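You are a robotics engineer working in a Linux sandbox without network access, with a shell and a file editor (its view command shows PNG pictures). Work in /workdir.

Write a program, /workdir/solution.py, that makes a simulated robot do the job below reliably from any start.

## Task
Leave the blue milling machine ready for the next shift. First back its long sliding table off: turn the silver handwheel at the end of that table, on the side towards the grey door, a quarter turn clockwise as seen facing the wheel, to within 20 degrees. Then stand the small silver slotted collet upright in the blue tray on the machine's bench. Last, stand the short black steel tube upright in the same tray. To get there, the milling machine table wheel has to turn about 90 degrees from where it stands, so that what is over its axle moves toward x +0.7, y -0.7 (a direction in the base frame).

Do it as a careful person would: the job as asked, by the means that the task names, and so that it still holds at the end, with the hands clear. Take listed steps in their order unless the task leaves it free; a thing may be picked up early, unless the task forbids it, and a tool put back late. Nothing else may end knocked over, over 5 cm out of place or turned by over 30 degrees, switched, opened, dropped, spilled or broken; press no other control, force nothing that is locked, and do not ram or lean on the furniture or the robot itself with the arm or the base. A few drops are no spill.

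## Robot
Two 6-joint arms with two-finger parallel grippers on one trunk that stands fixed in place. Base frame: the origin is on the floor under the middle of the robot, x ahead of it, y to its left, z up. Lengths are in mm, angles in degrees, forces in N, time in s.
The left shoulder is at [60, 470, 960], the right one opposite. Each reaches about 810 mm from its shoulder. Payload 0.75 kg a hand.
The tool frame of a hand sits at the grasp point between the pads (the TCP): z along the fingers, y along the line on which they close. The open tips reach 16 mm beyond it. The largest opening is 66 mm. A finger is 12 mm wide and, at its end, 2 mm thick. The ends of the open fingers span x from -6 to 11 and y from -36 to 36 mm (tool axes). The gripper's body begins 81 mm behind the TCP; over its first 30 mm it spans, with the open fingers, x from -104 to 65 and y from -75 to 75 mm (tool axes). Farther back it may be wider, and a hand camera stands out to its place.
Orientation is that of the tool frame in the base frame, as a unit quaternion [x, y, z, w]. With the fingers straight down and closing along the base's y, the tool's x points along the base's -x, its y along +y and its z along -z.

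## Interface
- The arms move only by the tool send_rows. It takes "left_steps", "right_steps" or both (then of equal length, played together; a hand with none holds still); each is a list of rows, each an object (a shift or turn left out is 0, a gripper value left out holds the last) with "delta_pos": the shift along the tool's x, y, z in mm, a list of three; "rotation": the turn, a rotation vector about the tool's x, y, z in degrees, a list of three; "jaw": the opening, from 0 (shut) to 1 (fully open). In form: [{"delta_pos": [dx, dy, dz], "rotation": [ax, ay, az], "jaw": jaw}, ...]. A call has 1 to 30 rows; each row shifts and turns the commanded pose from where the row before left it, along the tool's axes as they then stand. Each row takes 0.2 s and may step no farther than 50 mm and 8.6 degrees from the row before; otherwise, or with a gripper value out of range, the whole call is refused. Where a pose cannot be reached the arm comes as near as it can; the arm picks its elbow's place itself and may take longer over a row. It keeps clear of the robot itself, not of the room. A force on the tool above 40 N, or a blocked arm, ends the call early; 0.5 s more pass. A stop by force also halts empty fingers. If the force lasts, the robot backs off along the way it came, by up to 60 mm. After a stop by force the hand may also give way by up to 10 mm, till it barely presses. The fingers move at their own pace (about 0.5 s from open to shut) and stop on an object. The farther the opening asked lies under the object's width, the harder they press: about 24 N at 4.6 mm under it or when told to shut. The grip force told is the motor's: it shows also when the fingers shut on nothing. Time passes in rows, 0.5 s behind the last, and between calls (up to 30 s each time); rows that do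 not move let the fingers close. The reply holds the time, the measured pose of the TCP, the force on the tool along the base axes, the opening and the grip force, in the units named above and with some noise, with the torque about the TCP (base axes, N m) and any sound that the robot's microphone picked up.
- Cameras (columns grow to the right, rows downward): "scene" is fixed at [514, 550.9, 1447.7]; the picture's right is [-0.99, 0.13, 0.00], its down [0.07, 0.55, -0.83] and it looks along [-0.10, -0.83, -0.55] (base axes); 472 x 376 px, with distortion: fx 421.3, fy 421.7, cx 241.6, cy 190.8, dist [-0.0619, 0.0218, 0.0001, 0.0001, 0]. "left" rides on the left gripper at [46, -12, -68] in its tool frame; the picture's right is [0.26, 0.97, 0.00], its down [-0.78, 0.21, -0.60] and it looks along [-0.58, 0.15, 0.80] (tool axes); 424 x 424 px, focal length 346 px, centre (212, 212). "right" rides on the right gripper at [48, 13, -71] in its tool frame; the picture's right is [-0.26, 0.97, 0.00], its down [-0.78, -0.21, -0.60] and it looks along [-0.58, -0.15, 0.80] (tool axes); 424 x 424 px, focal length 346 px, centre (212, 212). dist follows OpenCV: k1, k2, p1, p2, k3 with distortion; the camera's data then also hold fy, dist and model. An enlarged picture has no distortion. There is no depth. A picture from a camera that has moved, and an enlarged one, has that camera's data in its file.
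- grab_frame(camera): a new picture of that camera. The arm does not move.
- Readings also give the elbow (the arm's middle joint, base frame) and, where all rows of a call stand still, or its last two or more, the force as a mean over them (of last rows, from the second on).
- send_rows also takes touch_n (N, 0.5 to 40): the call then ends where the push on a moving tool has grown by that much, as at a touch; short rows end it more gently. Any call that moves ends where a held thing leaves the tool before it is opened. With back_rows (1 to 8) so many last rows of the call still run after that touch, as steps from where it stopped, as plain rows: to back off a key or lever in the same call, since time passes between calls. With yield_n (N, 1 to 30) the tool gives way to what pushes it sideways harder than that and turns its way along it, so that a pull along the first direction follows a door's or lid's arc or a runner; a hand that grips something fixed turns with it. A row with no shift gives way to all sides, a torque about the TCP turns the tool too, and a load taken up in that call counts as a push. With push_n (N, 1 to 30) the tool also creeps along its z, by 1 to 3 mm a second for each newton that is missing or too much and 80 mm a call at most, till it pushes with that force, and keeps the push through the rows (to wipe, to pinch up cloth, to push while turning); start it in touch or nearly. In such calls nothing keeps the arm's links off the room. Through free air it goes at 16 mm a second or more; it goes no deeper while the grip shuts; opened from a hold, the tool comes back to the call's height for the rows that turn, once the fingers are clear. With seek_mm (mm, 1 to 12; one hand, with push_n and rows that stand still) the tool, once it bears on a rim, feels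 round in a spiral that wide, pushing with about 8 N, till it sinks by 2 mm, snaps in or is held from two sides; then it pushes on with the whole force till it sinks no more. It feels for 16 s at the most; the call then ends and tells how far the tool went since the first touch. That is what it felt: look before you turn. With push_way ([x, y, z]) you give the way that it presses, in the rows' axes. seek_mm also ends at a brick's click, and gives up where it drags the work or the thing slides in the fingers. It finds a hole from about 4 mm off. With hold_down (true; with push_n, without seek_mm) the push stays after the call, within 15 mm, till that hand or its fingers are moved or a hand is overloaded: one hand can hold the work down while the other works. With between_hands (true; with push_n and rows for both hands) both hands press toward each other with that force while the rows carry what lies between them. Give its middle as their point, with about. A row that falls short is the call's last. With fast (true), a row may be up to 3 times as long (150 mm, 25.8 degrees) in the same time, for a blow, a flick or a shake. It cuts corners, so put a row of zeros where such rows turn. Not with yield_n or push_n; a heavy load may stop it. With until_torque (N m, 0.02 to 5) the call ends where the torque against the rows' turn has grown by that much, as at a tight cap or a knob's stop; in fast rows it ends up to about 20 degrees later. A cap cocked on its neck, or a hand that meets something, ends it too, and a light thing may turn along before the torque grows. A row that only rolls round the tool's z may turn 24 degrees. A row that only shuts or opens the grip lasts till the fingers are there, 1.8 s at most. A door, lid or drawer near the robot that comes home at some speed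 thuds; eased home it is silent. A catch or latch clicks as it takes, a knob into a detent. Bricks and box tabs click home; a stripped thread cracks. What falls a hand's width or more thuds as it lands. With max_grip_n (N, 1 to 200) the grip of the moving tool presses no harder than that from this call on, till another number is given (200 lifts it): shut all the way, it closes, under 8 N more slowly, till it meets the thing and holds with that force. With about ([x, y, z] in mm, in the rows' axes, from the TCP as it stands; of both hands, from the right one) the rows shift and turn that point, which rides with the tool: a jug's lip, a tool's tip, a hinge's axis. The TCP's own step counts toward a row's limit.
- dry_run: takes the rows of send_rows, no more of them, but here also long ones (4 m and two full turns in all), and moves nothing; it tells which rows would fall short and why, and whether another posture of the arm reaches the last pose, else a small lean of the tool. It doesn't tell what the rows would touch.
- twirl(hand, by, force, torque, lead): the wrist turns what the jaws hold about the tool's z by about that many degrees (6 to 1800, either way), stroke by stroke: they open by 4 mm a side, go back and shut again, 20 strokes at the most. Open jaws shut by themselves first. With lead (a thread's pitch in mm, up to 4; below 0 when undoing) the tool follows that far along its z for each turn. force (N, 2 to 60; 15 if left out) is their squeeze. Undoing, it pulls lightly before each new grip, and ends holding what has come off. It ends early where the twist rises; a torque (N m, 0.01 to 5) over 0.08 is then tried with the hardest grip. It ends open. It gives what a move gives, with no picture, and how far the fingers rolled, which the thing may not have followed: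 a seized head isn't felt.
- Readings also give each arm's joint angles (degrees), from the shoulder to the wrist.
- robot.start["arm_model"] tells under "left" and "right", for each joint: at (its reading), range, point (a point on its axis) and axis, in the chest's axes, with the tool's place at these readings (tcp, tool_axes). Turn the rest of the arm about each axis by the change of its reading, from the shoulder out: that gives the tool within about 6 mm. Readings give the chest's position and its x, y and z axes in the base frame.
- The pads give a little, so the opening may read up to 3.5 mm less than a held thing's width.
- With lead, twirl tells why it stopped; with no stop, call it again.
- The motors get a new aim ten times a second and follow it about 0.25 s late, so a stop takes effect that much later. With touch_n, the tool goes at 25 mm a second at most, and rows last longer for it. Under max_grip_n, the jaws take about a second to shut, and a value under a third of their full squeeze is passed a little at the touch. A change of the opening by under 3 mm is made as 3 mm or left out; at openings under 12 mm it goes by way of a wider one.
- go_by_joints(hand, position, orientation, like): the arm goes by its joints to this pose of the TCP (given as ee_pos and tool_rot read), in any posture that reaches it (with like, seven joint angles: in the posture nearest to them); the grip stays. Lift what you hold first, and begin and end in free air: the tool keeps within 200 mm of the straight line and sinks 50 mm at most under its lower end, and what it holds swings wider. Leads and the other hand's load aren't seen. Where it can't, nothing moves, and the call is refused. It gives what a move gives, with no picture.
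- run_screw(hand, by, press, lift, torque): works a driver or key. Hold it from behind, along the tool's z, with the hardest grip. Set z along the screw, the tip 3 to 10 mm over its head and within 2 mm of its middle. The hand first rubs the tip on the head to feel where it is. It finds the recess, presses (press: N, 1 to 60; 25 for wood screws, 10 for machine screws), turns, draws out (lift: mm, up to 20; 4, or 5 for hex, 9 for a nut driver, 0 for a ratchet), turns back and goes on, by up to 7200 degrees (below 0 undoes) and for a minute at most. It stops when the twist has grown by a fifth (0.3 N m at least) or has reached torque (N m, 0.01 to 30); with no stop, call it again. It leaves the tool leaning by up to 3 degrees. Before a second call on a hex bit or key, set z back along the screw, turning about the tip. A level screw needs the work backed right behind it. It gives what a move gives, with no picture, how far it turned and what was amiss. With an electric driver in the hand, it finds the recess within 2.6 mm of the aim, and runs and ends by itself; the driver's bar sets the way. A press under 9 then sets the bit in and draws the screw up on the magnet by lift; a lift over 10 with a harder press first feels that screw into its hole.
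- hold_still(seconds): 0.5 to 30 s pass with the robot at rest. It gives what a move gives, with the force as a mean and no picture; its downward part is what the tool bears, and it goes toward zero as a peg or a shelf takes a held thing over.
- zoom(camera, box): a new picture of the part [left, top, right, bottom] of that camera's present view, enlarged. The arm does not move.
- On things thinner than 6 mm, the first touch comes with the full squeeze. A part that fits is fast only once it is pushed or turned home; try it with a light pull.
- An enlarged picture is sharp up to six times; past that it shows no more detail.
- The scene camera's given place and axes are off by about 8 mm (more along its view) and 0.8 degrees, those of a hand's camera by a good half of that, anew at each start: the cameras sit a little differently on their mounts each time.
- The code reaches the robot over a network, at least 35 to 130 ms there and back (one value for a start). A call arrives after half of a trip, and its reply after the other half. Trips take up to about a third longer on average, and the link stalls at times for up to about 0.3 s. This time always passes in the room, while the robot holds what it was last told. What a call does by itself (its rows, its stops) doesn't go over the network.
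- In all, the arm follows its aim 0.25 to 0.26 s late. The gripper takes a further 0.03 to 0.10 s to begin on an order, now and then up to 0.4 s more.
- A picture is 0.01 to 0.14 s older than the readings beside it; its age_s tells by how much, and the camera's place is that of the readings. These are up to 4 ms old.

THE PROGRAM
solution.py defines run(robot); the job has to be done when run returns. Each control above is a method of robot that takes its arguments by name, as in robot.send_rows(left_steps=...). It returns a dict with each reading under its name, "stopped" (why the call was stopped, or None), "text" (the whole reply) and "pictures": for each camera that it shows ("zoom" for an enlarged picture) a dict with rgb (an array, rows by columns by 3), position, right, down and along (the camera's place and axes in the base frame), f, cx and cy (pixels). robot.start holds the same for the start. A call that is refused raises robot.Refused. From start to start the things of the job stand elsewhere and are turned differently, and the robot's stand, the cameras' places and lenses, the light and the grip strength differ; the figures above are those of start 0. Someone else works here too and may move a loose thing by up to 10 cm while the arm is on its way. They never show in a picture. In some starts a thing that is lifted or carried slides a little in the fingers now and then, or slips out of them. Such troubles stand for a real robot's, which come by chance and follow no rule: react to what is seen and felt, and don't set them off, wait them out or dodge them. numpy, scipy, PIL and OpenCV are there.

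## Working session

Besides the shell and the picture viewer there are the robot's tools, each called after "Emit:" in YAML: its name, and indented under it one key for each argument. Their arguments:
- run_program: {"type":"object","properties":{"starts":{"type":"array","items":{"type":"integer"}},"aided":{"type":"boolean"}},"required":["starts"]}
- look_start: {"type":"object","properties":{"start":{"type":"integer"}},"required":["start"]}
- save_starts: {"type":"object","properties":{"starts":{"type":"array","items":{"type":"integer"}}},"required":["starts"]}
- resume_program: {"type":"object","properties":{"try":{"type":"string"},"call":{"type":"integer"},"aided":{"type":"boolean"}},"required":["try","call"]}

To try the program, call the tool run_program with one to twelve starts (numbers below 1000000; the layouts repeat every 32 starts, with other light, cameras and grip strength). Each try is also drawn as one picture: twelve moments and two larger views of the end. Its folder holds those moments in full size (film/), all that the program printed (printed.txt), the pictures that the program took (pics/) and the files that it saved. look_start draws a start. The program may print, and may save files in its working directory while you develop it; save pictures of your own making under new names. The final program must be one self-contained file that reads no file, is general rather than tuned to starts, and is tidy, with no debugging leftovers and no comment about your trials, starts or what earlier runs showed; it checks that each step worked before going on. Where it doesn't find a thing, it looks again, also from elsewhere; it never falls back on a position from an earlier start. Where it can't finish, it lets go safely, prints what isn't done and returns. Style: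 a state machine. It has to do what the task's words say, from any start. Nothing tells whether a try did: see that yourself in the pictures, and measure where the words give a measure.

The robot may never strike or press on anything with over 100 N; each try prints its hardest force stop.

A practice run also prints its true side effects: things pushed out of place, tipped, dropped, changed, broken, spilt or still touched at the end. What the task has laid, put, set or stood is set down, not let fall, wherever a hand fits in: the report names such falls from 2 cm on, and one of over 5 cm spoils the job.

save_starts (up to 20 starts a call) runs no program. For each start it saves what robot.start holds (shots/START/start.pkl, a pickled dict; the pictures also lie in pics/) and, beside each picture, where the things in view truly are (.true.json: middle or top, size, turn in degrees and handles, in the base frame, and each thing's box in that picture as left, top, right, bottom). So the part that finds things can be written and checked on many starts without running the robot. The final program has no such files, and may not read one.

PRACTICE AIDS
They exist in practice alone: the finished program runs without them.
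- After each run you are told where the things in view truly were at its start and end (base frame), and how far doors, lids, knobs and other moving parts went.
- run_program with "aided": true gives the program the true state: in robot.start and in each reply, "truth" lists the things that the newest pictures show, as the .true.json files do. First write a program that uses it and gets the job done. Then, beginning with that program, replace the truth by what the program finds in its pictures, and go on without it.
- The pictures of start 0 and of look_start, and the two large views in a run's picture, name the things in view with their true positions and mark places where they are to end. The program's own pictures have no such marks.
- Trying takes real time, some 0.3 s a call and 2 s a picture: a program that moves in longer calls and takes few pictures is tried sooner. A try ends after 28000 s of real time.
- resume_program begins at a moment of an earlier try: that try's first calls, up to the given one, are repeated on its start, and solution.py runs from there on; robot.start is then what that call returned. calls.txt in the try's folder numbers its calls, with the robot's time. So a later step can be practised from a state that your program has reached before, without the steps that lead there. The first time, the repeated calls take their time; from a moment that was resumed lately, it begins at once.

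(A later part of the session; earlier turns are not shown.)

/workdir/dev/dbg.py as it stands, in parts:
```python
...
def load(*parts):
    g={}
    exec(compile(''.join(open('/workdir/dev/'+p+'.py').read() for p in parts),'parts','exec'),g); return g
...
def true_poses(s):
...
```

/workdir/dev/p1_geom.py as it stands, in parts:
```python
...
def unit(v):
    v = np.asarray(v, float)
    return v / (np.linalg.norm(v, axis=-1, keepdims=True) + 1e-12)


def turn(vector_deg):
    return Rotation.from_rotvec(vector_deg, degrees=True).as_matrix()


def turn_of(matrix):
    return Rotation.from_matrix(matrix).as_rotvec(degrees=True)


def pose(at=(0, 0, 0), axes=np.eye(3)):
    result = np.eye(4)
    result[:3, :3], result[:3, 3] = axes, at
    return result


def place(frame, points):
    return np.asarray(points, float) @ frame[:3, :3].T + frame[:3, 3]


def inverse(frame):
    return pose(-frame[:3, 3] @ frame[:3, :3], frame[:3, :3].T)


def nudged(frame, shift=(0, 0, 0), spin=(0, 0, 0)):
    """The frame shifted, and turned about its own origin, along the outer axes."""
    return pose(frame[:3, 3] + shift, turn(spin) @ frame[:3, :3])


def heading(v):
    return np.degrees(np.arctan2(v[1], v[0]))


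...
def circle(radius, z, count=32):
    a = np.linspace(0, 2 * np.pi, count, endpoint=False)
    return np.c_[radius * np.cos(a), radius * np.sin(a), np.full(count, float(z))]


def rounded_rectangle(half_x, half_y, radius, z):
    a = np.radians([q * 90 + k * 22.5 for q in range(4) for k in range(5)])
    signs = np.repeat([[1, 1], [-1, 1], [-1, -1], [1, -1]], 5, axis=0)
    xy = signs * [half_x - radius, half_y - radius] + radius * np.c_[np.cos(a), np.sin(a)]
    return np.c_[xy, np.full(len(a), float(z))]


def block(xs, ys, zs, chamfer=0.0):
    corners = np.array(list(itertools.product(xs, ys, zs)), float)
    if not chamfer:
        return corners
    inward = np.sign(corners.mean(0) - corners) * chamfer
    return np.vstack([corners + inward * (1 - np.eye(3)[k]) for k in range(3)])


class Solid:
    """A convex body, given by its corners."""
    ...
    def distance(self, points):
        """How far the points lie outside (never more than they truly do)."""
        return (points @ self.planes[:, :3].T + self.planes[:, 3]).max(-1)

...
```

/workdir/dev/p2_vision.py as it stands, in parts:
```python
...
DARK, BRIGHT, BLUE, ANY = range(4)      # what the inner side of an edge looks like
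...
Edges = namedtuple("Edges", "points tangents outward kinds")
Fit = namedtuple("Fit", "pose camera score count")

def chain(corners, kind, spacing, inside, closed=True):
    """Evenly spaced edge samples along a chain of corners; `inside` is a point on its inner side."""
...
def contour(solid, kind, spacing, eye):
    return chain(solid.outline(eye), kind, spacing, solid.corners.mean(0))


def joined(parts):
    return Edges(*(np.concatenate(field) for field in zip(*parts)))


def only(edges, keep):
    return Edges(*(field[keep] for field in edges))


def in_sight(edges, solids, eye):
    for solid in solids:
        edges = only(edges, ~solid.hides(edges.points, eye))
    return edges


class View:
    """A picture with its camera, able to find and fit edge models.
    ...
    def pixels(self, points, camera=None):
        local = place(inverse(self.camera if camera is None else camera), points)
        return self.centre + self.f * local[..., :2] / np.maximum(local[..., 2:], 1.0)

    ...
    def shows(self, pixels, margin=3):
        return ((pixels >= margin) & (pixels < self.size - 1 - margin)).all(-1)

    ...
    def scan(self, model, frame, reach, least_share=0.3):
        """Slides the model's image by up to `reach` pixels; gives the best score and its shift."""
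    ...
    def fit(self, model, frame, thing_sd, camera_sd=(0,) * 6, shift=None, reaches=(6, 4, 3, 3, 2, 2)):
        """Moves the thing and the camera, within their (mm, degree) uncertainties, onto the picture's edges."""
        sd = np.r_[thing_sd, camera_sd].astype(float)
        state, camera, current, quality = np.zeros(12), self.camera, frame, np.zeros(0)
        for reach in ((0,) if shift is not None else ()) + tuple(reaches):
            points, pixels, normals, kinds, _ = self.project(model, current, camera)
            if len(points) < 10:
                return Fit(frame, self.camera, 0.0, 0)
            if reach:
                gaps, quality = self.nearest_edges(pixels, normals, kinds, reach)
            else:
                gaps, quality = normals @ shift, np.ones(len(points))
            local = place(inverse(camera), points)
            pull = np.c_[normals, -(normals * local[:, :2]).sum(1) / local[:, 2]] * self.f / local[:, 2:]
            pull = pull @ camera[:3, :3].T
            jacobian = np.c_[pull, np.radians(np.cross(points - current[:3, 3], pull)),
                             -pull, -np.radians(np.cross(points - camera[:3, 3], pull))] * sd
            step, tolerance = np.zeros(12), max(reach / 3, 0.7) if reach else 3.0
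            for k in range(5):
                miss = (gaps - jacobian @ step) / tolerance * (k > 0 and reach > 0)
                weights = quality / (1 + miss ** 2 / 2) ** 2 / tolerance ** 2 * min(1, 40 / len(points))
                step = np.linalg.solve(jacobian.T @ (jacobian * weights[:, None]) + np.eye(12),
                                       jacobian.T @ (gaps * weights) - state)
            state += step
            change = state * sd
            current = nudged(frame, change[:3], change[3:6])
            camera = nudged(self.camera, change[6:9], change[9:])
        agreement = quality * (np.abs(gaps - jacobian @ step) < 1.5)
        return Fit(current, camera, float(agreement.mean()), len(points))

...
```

View /workdir/view/t.png

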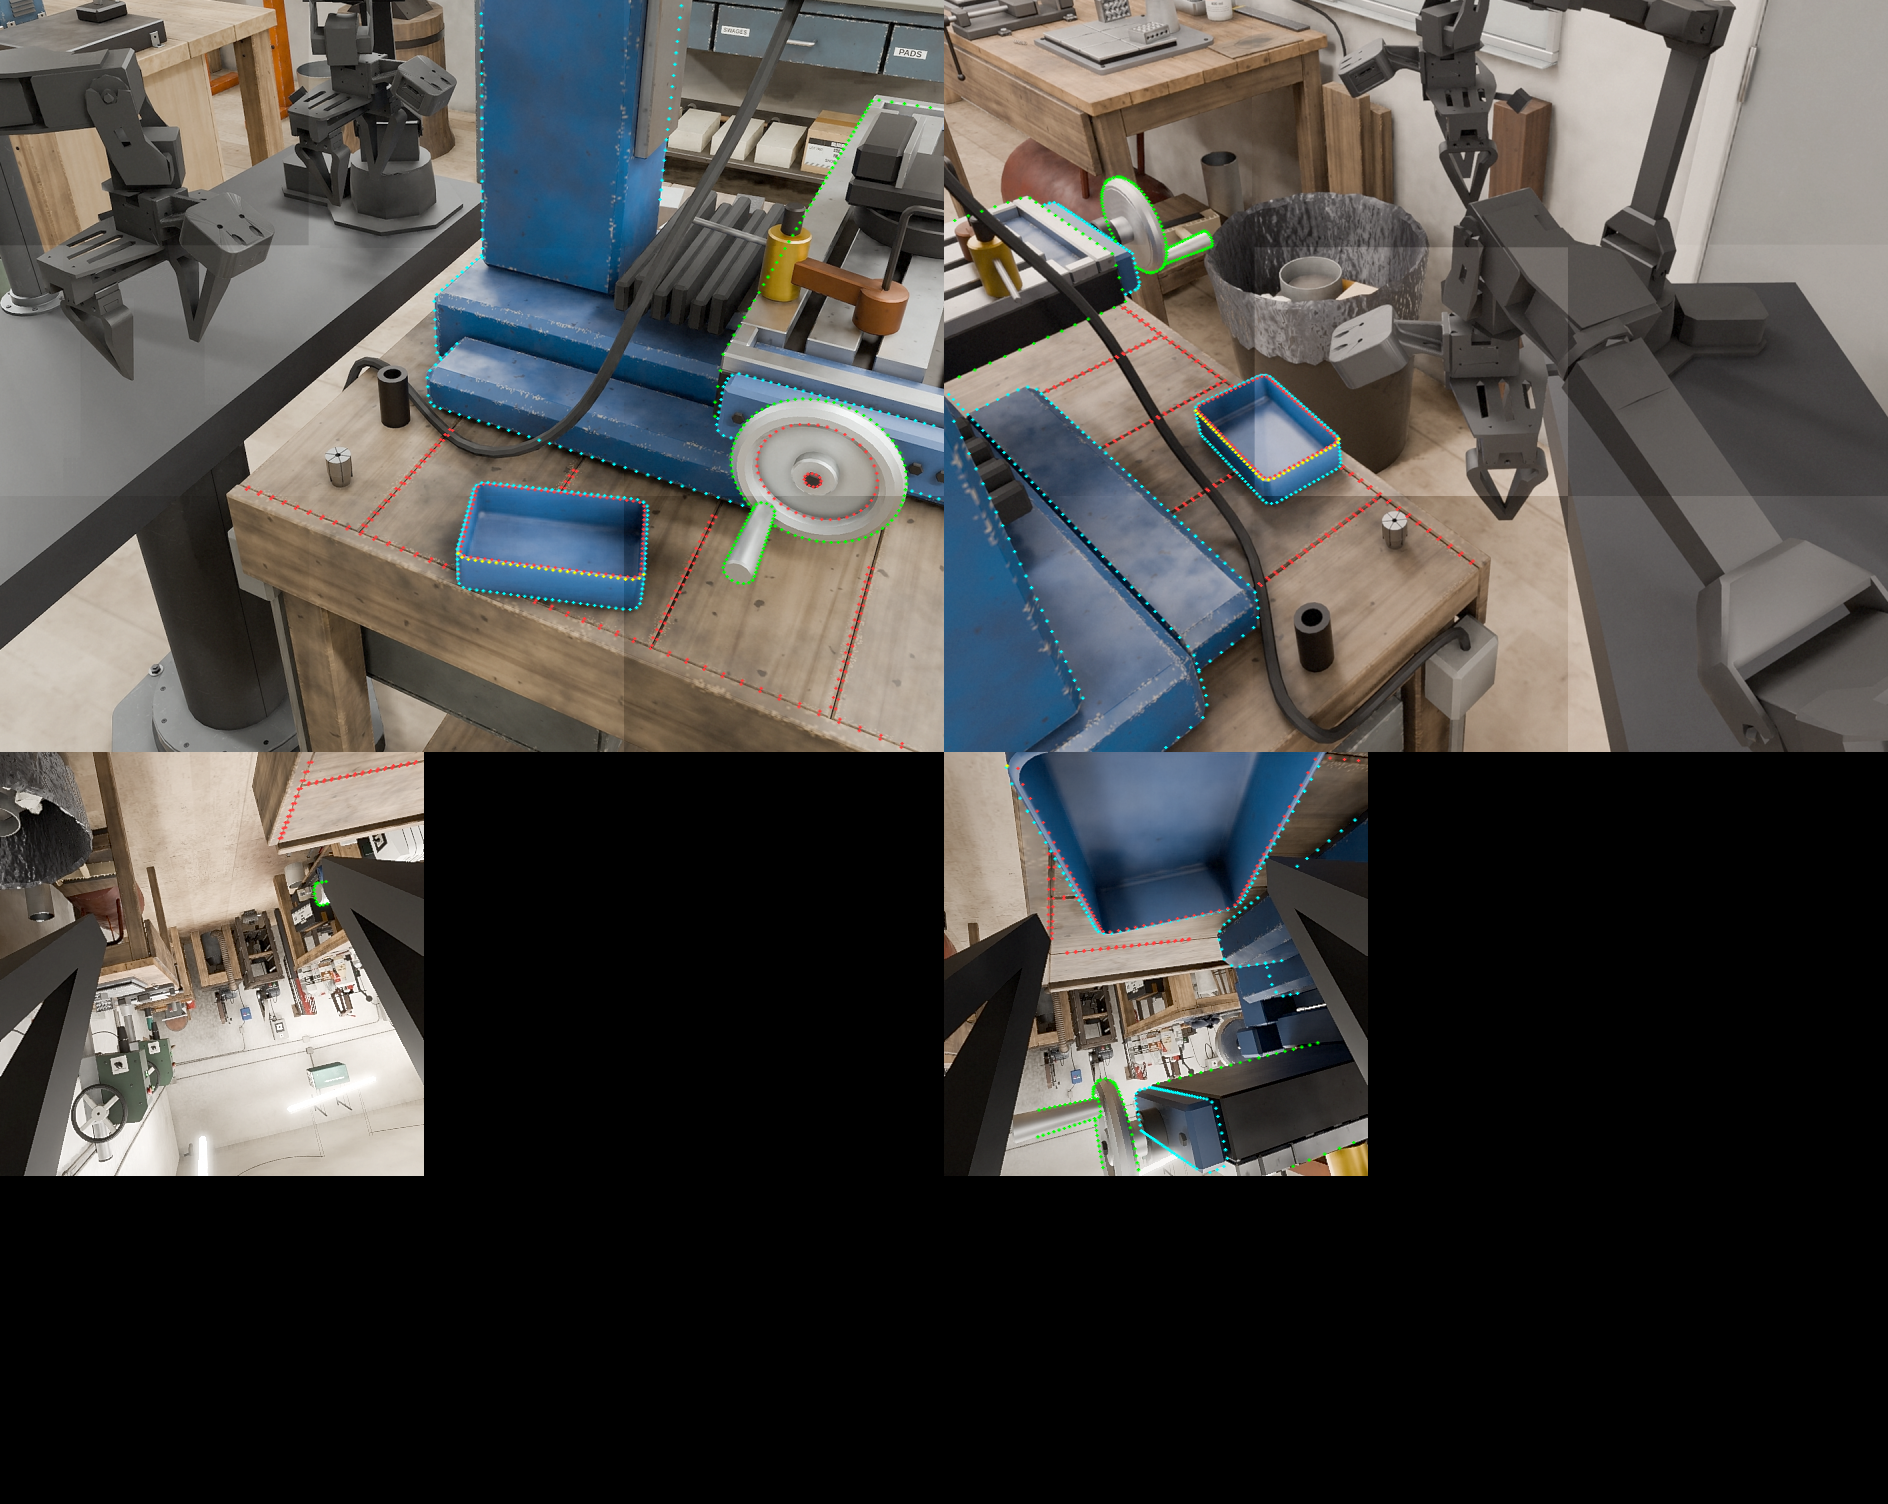

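```bash
cd /workdir/dev; cat > p3_models.py <<'E'


# ---------------------------------------------------------------- the mill, its bench and the loose things
# The mill's frame: on the floor under the wheel's hub, y along the axle into the table, z up.

BENCH_Z = 850.0
BENCH_END = ((-518.0, 40.0), (-46.0, 330.0))        # the part of the bench top that faces the robot
HUB = pose((0, 0, 1050), turn([90, 0, 0]))          # the wheel's frame: z out of its face, y up
CRANK_ARM, CRANK_RADIUS, CRANK_END = 46.0, 10.3, 78.0

FOOT = Solid(block((-419, 19), (160, 260), (852, 905), 10))
BASE = Solid(block((-458, 60), (246, 560), (852, 945), 10))
COLUMN = Solid(block((-440, -270), (329, 470), (900, 1700), 9))
BELLOWS = Solid(block((-275, -90), (310, 520), (945, 1000)))
TABLE = Solid(block((-90, 100), (71, 724), (1019, 1079)))
BRACKET = Solid(block((-81, 91), (44, 70), (1020, 1069), 5))
CABINET = Solid(block((-148, 48), (200, 305), (1305, 1560)))
WHEEL = Solid(place(HUB, np.vstack([circle(53.5, -7), circle(57.2, -3), circle(57.2, 5), circle(53.5, 9)])))
MILL_SOLIDS = (FOOT, BASE, COLUMN, BELLOWS, TABLE, BRACKET, CABINET, WHEEL)
CRANK = Solid(circle(7.5, 12, 20), circle(CRANK_RADIUS, CRANK_END, 20))
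CABLE = np.array([(-113, 228, 1305), (-126, 209, 1223), (-148, 180, 1156), (-170, 147, 1089), (-191, 128, 1020),
                  (-214, 115, 961), (-245, 106, 912), (-288, 108, 872), (-332, 122, 857), (-382, 142, 856),
                  (-431, 167, 857), (-490, 194, 863), (-525, 200, 858)], float)
CABLE_RADIUS = 7.0

TRAY_HALF, TRAY_HEIGHT, TRAY_WALL, TRAY_FLOOR = np.array([80.0, 50.0]), 39.5, 3.0, 4.5
TRAY = Solid(rounded_rectangle(*TRAY_HALF, 11, 3), rounded_rectangle(*TRAY_HALF, 11, TRAY_HEIGHT))
TRAY_WALLS = [Solid(block((k * 77, k * 80), (-48, 48), (0, TRAY_HEIGHT))) for k in (1, -1)] + \
             [Solid(block((-78, 78), (k * 47, k * 50), (0, TRAY_HEIGHT))) for k in (1, -1)]
COLLET_BODY = Solid(circle(11.8, 17, 24), circle(11.8, -4, 24), circle(8.8, -17, 24))
TUBE_BODY = Solid(circle(14.9, 30), circle(14.9, -30))


def groove(start, end, spacing):
    start, end = np.r_[start, BENCH_Z], np.r_[end, BENCH_Z]
    side = unit(np.cross(end - start, UP)) * 1.7
    return joined([chain([start + s, end + s], DARK, spacing, (start + end) / 2, closed=False) for s in (side, -side)])


GROOVES = joined([groove((x, -25), (x, 150), 10) for x in -375.3 + 143.8 * np.arange(4)]
                 + [groove((-515, -29.8), (190, -29.8), 15)])
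WHEEL_FACE = joined([chain(place(HUB, circle(40, 1.5)), DARK, 9, HUB[:3, 3]),
                     chain(place(HUB, circle(5.6, 10)), DARK, 4, HUB[:3, 3])])


def table_end_edges(eye):
    parts = [contour(WHEEL, ANY, 7, eye), contour(BRACKET, BLUE, 9, eye), contour(TABLE, ANY, 15, eye)]
    edges = in_sight(only(joined(parts), joined(parts).points[:, 1] < 250), (WHEEL, BRACKET, TABLE), eye)
    return joined([edges, WHEEL_FACE]) if unit(eye - HUB[:3, 3])[1] < -0.3 else edges


def mill_edges(eye):
    parts = [GROOVES] + [contour(solid, BLUE, 12, eye) for solid in (FOOT, BASE, COLUMN)]
    return joined([in_sight(joined(parts), MILL_SOLIDS, eye), table_end_edges(eye)])


def crank_frame(angle):
    """The crank's frame on the mill, at an angle counted anticlockwise as seen facing the wheel."""
    return HUB @ pose(axes=turn([0, 0, angle])) @ pose((CRANK_ARM, 0, 0))


def crank_edges(eye):
    edges = contour(CRANK, ANY, 3, eye)
    edges = only(edges, edges.points[:, 2] > 14)
    if eye[2] > CRANK_END + 30:
        edges = joined([edges, chain(circle(CRANK_RADIUS - 0.5, CRANK_END), ANY, 4, (0, 0, CRANK_END))])
    return edges


TRAY_INNER_RIM = chain(rounded_rectangle(*(TRAY_HALF - TRAY_WALL), 8, TRAY_HEIGHT), DARK, 8, UP * TRAY_HEIGHT)
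TRAY_OUTER_RIM = chain(rounded_rectangle(*TRAY_HALF, 11, TRAY_HEIGHT), BRIGHT, 8, UP * TRAY_HEIGHT)


def tray_edges(eye):
    near = (np.cross(TRAY_OUTER_RIM.tangents, UP) * (eye - TRAY_OUTER_RIM.points)).sum(1) > 0
    return joined([contour(TRAY, BLUE, 4, eye), TRAY_INNER_RIM, only(TRAY_OUTER_RIM, near)])


def slot(angle):
    along, across = turn([0, 0, angle])[:, 0], turn([0, 0, angle])[:, 1] * 0.55
    return joined([chain([along * 3.5 + UP * 17 + s, along * 11.5 + UP * 17 + s], DARK, 2.7,
                         along * 7.5 + UP * 17, closed=False) for s in (across, -across)])


COLLET_FACE = joined([chain(circle(2.6, 17), DARK, 1.5, UP * 17)] + [slot(a) for a in range(0, 360, 60)])
COLLET_RIM = chain(circle(11.8, 17), ANY, 2.5, UP * 17)
TUBE_BORE = chain(circle(9, 30), DARK, 3, UP * 30)
TUBE_RIM = chain(circle(14.9, 30), BRIGHT, 4, UP * 30)


def near_side(rim, eye):
    return only(rim, (rim.outward * (eye - rim.points)).sum(1) > 0)


def collet_edges(eye):
    parts = [contour(COLLET_BODY, ANY, 2, eye)]
    if unit(eye - UP * 17)[2] > 0.2:
        parts += [COLLET_FACE, near_side(COLLET_RIM, eye)]
    return joined(parts)


def tube_edges(eye):
    parts = [contour(TUBE_BODY, DARK, 2.5, eye)]
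    for end in (1, -1):
        if unit(eye * [1, 1, end] - UP * 30)[2] > 0.2:
            face = joined([TUBE_BORE, near_side(TUBE_RIM, eye)])
            parts.append(face._replace(points=face.points * [1, 1, end]))
    return joined(parts)


# A thing's frame lies in its middle, with z toward its top. `spins` are the turns about z that look different.
Thing = namedtuple("Thing", "name radius height body edges spins")
COLLET = Thing("collet", 12.0, 34.0, COLLET_BODY, collet_edges, (0, 15, 30, 45))
TUBE = Thing("tube", 15.0, 60.0, TUBE_BODY, tube_edges, (0,))


def fingers(opening, padding=0.0):
    """The two fingers in the tool's frame."""
    tip = block((-2 - padding, 8 + padding), (-0.4 - padding, 1.2 + padding), (15 + padding,))
    root = np.array([(-21, 4.7, -40), (19.4, 4.7, -40), (19.4, 24.6, -40), (-21, 15, -40)])
    if padding:
        root = np.vstack([block((-27, 27), (3.5, 28), (-44,)), block((-30, 30), (5, 30), (-64,))])
    return [Solid((np.vstack([tip, root]) + [0, opening / 2, 0]) * [1, k, 1]) for k in (1, -1)]


def finger_edges(opening):
    solids = fingers(opening)

    def model(eye):
        edges = joined([contour(solid, DARK, 1.0, eye) for solid in solids])
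        return only(edges, edges.points[:, 2] > -20)
    return model
E
cat > p4_find.py <<'E'


# ---------------------------------------------------------------- finding things in a picture

SCENE_CAMERA_SD = (8, 8, 8, 0.8, 0.8, 0.8)


def slid(view, frame, shift):
    """The frame moved level so that its origin's image moves by the shift."""
    eye, ray = view.camera[:3, 3], view.ray(view.pixels(frame[:3, 3]) + shift)
    if abs(ray[2]) < 0.1:
        return frame
    return pose(eye + ray * (frame[2, 3] - eye[2]) / ray[2], frame[:3, :3])


def pixels_per_mm(view, point):
    return view.f / np.linalg.norm(point - view.camera[:3, 3])


def best_apart(scored, count, distance, angle=360.0):
    """The best of (score, frame) pairs, leaving out those that repeat a better one."""
    chosen = []
    for score, frame in sorted(scored, key=lambda pair: -pair[0]):
        if score > 0 and all(np.linalg.norm(frame[:3, 3] - other[:3, 3]) > distance
                             or np.linalg.norm(turn_of(frame[:3, :3].T @ other[:3, :3])) > angle for other in chosen):
            chosen.append(frame)
            if len(chosen) == count:
                break
    return chosen


def search(view, model, guesses, reach, thing_sd, keep=6, angle=360.0, least_share=0.45):
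    """Scans within `reach` mm of each guess, fits the most promising and gives the best fit, or None."""
    scored = []
    for guess in guesses:
        if view.shows(view.pixels(guess[:3, 3]), -reach * pixels_per_mm(view, guess[:3, 3])):
            score, shift = view.scan(model, guess, reach * pixels_per_mm(view, guess[:3, 3]), least_share)
            scored.append((score, slid(view, guess, shift)))
    fits = []
    for frame in best_apart(scored, keep, 8, angle):
        _, shift = view.scan(model, frame, 8, least_share)
        fits.append(view.fit(model, frame, thing_sd, shift=shift))
    return max((fit for fit in fits if fit.share >= least_share), key=lambda fit: fit.score, default=None)


def find_mill(view, shoulders):
    """The mill's pose, searched wherever an arm could reach both its wheel and its bench."""
    scored = []
    to_hub = pose(UP * HUB[2, 3])
    for x, y in itertools.product(range(200, 1100, 80), range(-1000, 1001, 80)):
        hub = np.array([x, y, HUB[2, 3]])
        if not view.shows(view.pixels(hub), -20) or min(np.linalg.norm(hub - s) for s in shoulders) > 950:
            continue
        for yaw in range(0, 360, 10):
            mill = pose((x, y, 0), turn([0, 0, yaw]))
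            if min(np.linalg.norm(place(mill, (-350, 60, BENCH_Z)) - s) for s in shoulders) < 800 \
                    and place(mill, (-100, 400, 0))[0] > 300:
                score, shift = view.scan(table_end_edges, mill, 50 * pixels_per_mm(view, hub))
                scored.append((score, slid(view, mill @ to_hub, shift) @ inverse(to_hub)))
    rescored = []
    for mill in best_apart(scored, 16, 30, 12):
        for yaw in range(-8, 9, 2):
            guess = nudged(mill, spin=(0, 0, yaw))
            score, shift = view.scan(mill_edges, guess, 10, 0.15)
            rescored.append((score, slid(view, guess @ to_hub, shift) @ inverse(to_hub)))
    fits = [view.fit(mill_edges, mill, (30, 30, 0, 0, 0, 3), SCENE_CAMERA_SD, reaches=(8, 6, 5, 4, 3, 3, 2, 2))
            for mill in best_apart(rescored, 6, 10, 1.5)]
    return max(fits, key=lambda fit: fit.score, default=None)


def bench_spots(step):
    """Places on the free top of the bench's end, in the mill's frame."""
    (x0, x1), (y0, y1) = BENCH_END
    spots = np.array(list(itertools.product(np.arange(x0 + step / 2, x1, step),
                                            np.arange(y0 + step / 2, y1, step), [BENCH_Z])))
    return spots[np.minimum(FOOT.distance(spots + UP * 20), BASE.distance(spots + UP * 20)) > -step / 2]


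def find_tray(view, mill):
    guesses = [mill @ pose(spot, turn([0, 0, yaw])) for spot in bench_spots(70) if spot[1] < 160
               for yaw in range(0, 180, 6)]
    return search(view, tray_edges, guesses, 45, (15, 15, 1, 0.5, 0.5, 5), angle=4, least_share=0.3)


def standing(thing, foot):
    return [pose(foot + UP * thing.height / 2, turn([0, 0, spin])) for spin in thing.spins]


def find_standing(view, thing, feet, reach):
    guesses = [frame for foot in feet for frame in standing(thing, foot)]
    return search(view, thing.edges, guesses, reach, (10, 10, 2, 1, 1, 10), angle=10)
E
sed -i 's/Fit = namedtuple("Fit", "pose camera score count")/Fit = namedtuple("Fit", "pose camera score share")/; s/points, pixels, normals, kinds, _ = self.project(model, current, camera)/points, pixels, normals, kinds, share = self.project(model, current, camera)/; s/float(agreement.mean()), len(points))/float(agreement.mean()), share)/; s/return Fit(frame, self.camera, 0.0, 0)/return Fit(frame, self.camera, 0.0, 0.0)/' p2_vision.py
cat > t5.py <<'E'
import os; os.environ['OMP_NUM_THREADS']=os.environ['OPENBLAS_NUM_THREADS']='1'
from dbg import *
import time
globals().update(load('p1_geom','p2_vision','p3_models','p4_find')); cv2.setNumThreads(1)
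def one(s):
    st=pickle.load(open(f'../shots/{s}/start.pkl','rb')); T=true_poses(s); t0=time.time()
    v=View(st['pictures']['scene']); f=find_mill(v,[np.array([60,k*470,960.]) for k in(1,-1)]); d=inverse(T['mill'])@f.pose
    out='%d mill %.2f %.2f %s %.1f t%.1f'%(s,f.score,f.share,d[:2,3].round(),turn_of(d[:3,:3])[2],time.time()-t0)
    v.camera=f.camera; v.screens=[(f.pose,MILL_SOLIDS)]; t0=time.time(); I=inverse(f.pose); J=inverse(T['mill'])
    g=find_tray(v,f.pose); a,b=I@g.pose,J@T['tray']; out+=' | tray %.2f %s %.1f t%.1f'%(g.score,(a-b)[:2,3].round(),(heading(a[:,0])-heading(b[:,0])+90)%180-90,time.time()-t0)
    for th in (COLLET,TUBE):
        g=find_standing(v,th,place(f.pose,bench_spots(60)),40); out+=' | %s %.2f %s'%(th.name,g.score,(I@g.pose-J@T[th.name])[:2,3].round())
    return out
if __name__=='__main__':
    import multiprocessing as mp
    with mp.get_context('fork').Pool(2) as p:
        for o in p.imap(one,range(40)): print(o,flush=True)
E
time python3 t5.py
```

```text
0 mill 0.51 0.67 [-3. 21.] 0.8 t5.2 | tray 0.67 [ 0. -3.] 0.4 t1.7 | collet 0.55 [ 1. -1.] | tube 0.72 [1. 0.]
1 mill 0.27 0.64 [-275. 1065.] 142.7 t5.3 | tray 0.34 [-173.  116.] -59.6 t0.9 | collet 0.38 [-23. -53.] | tube 0.32 [266. -74.]
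2 mill 0.55 0.80 [2. 4.] 0.1 t4.4 | tray 0.70 [2. 1.] -0.6 t1.4 | collet 0.49 [ 0. -1.] | tube 0.76 [ 1. -1.]
3 mill 0.53 0.69 [2. 2.] 0.7 t4.1 | tray 0.74 [ 2. -1.] -0.4 t1.3 | collet 0.51 [ 0. -1.] | tube 0.66 [-1. -1.]
4 mill 0.49 0.74 [-8.  3.] -0.3 t3.7 | tray 0.57 [-0.  1.] 0.0 t1.2 | collet 0.58 [-1. -1.] | tube 0.69 [-1. -0.]
5 mill 0.47 0.85 [-10.  11.] -0.1 t5.3 | tray 0.69 [-1. -0.] 0.3 t1.2 | collet 0.47 [-3. -1.] | tube 0.79 [-5.  1.]
6 mill 0.54 0.88 [ 8. -2.] -0.2 t4.7 | tray 0.75 [-1. -1.] -0.1 t1.2 | collet 0.53 [ 1. -2.] | tube 0.71 [ 1. -1.]
7 mill 0.50 0.73 [3. 5.] -0.2 t3.4 | tray 0.79 [-0. -1.] 0.4 t1.3 | collet 0.45 [-0. -1.] | tube 0.80 [-0. -1.]
8 mill 0.48 0.72 [8. 4.] -0.4 t4.1 | tray 0.76 [1. 1.] -0.5 t1.4 | collet 0.44 [2. 0.] | tube 0.77 [ 1. -1.]
9 mill 0.55 0.77 [-7.  8.] -0.2 t4.6 | tray 0.81 [1. 0.] -0.0 t1.7 | collet 0.51 [-0. -1.] | tube 0.70 [-1.  0.]
10 mill 0.49 0.69 [-9.  1.] 0.0 t5.7 | tray 0.71 [-1.  0.] 0.6 t1.5 | collet 0.53 [-2. -0.] | tube 0.76 [-1. -1.]
11 mill 0.45 0.89 [-7.  3.] 0.1 t6.3 | tray 0.68 [-2. -0.] 0.9 t1.8 | collet 0.46 [ 1. -3.] | tube 0.82 [ 2. -5.]
12 mill 0.48 0.81 [ 7. -0.] 0.2 t4.9 | tray 0.71 [0. 0.] 0.3 t1.5 | collet 0.46 [-0. -2.] | tube 0.59 [ 1. -3.]
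13 mill 0.43 0.88 [-4. 10.] -0.4 t6.3 | tray 0.73 [ 0. -1.] 0.4 t1.4 | collet 0.41 [-1. -2.] | tube 0.66 [-2. -1.]
14 mill 0.46 0.72 [-6.  3.] -0.1 t4.4 | tray 0.69 [-0.  0.] -0.2 t1.3 | collet 0.42 [-107.   53.] | tube 0.73 [-2. -2.]
15 mill 0.53 0.71 [2. 2.] -0.1 t4.0 | tray 0.60 [-0. -4.] -0.1 t1.3 | collet 0.53 [1. 0.] | tube 0.76 [ 1. -1.]
16 mill 0.51 0.77 [-2. 13.] 0.2 t3.6 | tray 0.68 [-2.  1.] 0.5 t1.3 | collet 0.32 [ 88. -27.] | tube 0.83 [-0. -2.]
17 mill 0.50 0.80 [-2. 10.] -0.6 t3.9 | tray 0.66 [1. 0.] 0.7 t1.2 | collet 0.48 [-1. -2.] | tube 0.80 [-2. -2.]
18 mill 0.53 0.81 [ 2. -2.] 0.4 t3.9 | tray 0.75 [ 0. -0.] 0.3 t1.1 | collet 0.43 [-25. 130.] | tube 0.81 [-2. -1.]
19 mill 0.56 0.69 [-7. -5.] 0.2 t3.9 | tray 0.75 [-0. -0.] -1.0 t1.5 | collet 0.49 [-0. -1.] | tube 0.79 [-1. -1.]
20 mill 0.44 0.87 [-31.   6.] 0.6 t5.7 | tray 0.57 [-1.  1.] 2.2 t1.5 | collet 0.45 [ 0. -3.] | tube 0.77 [ 2. -4.]
21 mill 0.43 0.87 [2. 8.] -0.6 t6.0 | tray 0.73 [-2. -1.] 0.2 t1.8 | collet 0.42 [-129.  -12.] | tube 0.78 [-1. -5.]
22 mill 0.44 0.84 [  3. -10.] -0.6 t6.7 | tray 0.58 [-2. -0.] 1.9 t1.7 | collet 0.42 [-4. -2.] | tube 0.42 [-1. -3.]
23 mill 0.52 0.77 [-1. -7.] -0.3 t5.9 | tray 0.68 [-2.  1.] 1.9 t1.9 | collet 0.48 [ 1. -4.] | tube 0.67 [ 2. -5.]
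24 mill 0.53 0.79 [ 2. -5.] -0.7 t4.9 | tray 0.79 [-0. -0.] -0.2 t1.6 | collet 0.51 [-2. -2.] | tube 0.74 [-3. -1.]
25 mill 0.55 0.80 [-5. -6.] -0.2 t5.0 | tray 0.77 [-1. -1.] -0.1 t1.6 | collet 0.44 [-2. -0.] | tube 0.73 [-2. -0.]
26 mill 0.51 0.73 [-3. 13.] 0.1 t4.3 | tray 0.72 [2. 0.] -0.0 t1.6 | collet 0.48 [ 2. -1.] | tube 0.71 [ 3. -1.]
27 mill 0.57 0.69 [ 6. -7.] 0.2 t5.1 | tray 0.65 [-0.  2.] 0.4 t1.6 | collet 0.44 [157.   1.] | tube 0.64 [-0.  2.]
28 mill 0.50 0.68 [ 8. 12.] 0.1 t4.8 | tray 0.67 [-0.  1.] 0.1 t1.4 | collet 0.38 [-23. 115.] | tube 0.83 [0. 0.]
29 mill 0.44 0.87 [ 5. -8.] -0.9 t5.8 | tray 0.55 [-1. -0.] 2.0 t1.4 | collet 0.47 [-2. -3.] | tube 0.62 [-1. -3.]
30 mill 0.47 0.87 [1. 4.] 0.5 t5.0 | tray 0.55 [ 0. -2.] 2.8 t1.3 | collet 0.34 [-10. 165.] | tube 0.58 [ 1. -3.]
31 mill 0.46 0.77 [-5.  7.] 0.4 t3.7 | tray 0.70 [ 1. -0.] -1.6 t1.1 | collet 0.49 [ 0. -2.] | tube 0.34 [473.  14.]
32 mill 0.46 0.88 [  9. -12.] -0.6 t4.6 | tray 0.72 [-1. -1.] -0.0 t1.2 | collet 0.48 [-2. -3.] | tube 0.69 [-2. -2.]
33 mill 0.49 0.84 [-7. 10.] 0.2 t4.0 | tray 0.75 [-2. -0.] -0.1 t1.1 | collet 0.35 [36. 73.] | tube 0.77 [-2. -0.]
34 mill 0.51 0.79 [ 9. -2.] -0.7 t3.4 | tray 0.65 [1. 1.] -0.2 t1.5 | collet 0.48 [-1. -0.] | tube 0.73 [-0. -1.]
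35 mill 0.50 0.86 [  5. -10.] -0.4 t5.3 | tray 0.72 [-2. -1.] -0.1 t1.7 | collet 0.31 [ -7. 167.] | tube 0.65 [ 1. -2.]
36 mill 0.47 0.78 [ 4. 11.] -0.2 t4.6 | tray 0.62 [-0. -0.] 0.5 t1.5 | collet 0.49 [ 0. -3.] | tube 0.63 [-1. -0.]
37 mill 0.47 0.74 [-9.  9.] 0.1 t5.0 | tray 0.51 [-0. -1.] -3.2 t1.5 | collet 0.49 [ 2. -1.] | tube 0.71 [ 4. -3.]
38 mill 0.50 0.84 [-7.  8.] -0.1 t6.0 | tray 0.77 [ 0. -0.] 0.6 t1.7 | collet 0.31 [ 21. -17.] | tube 0.68 [-1. -3.]
39 mill 0.50 0.75 [5. 6.] -0.0 t4.3 | tray 0.74 [ 1. -2.] -0.4 t1.4 | collet 0.45 [101. -18.] | tube 0.74 [ 0. -2.]
real	2m14.742s
user	4m21.746s
sys	0m1.342s
```

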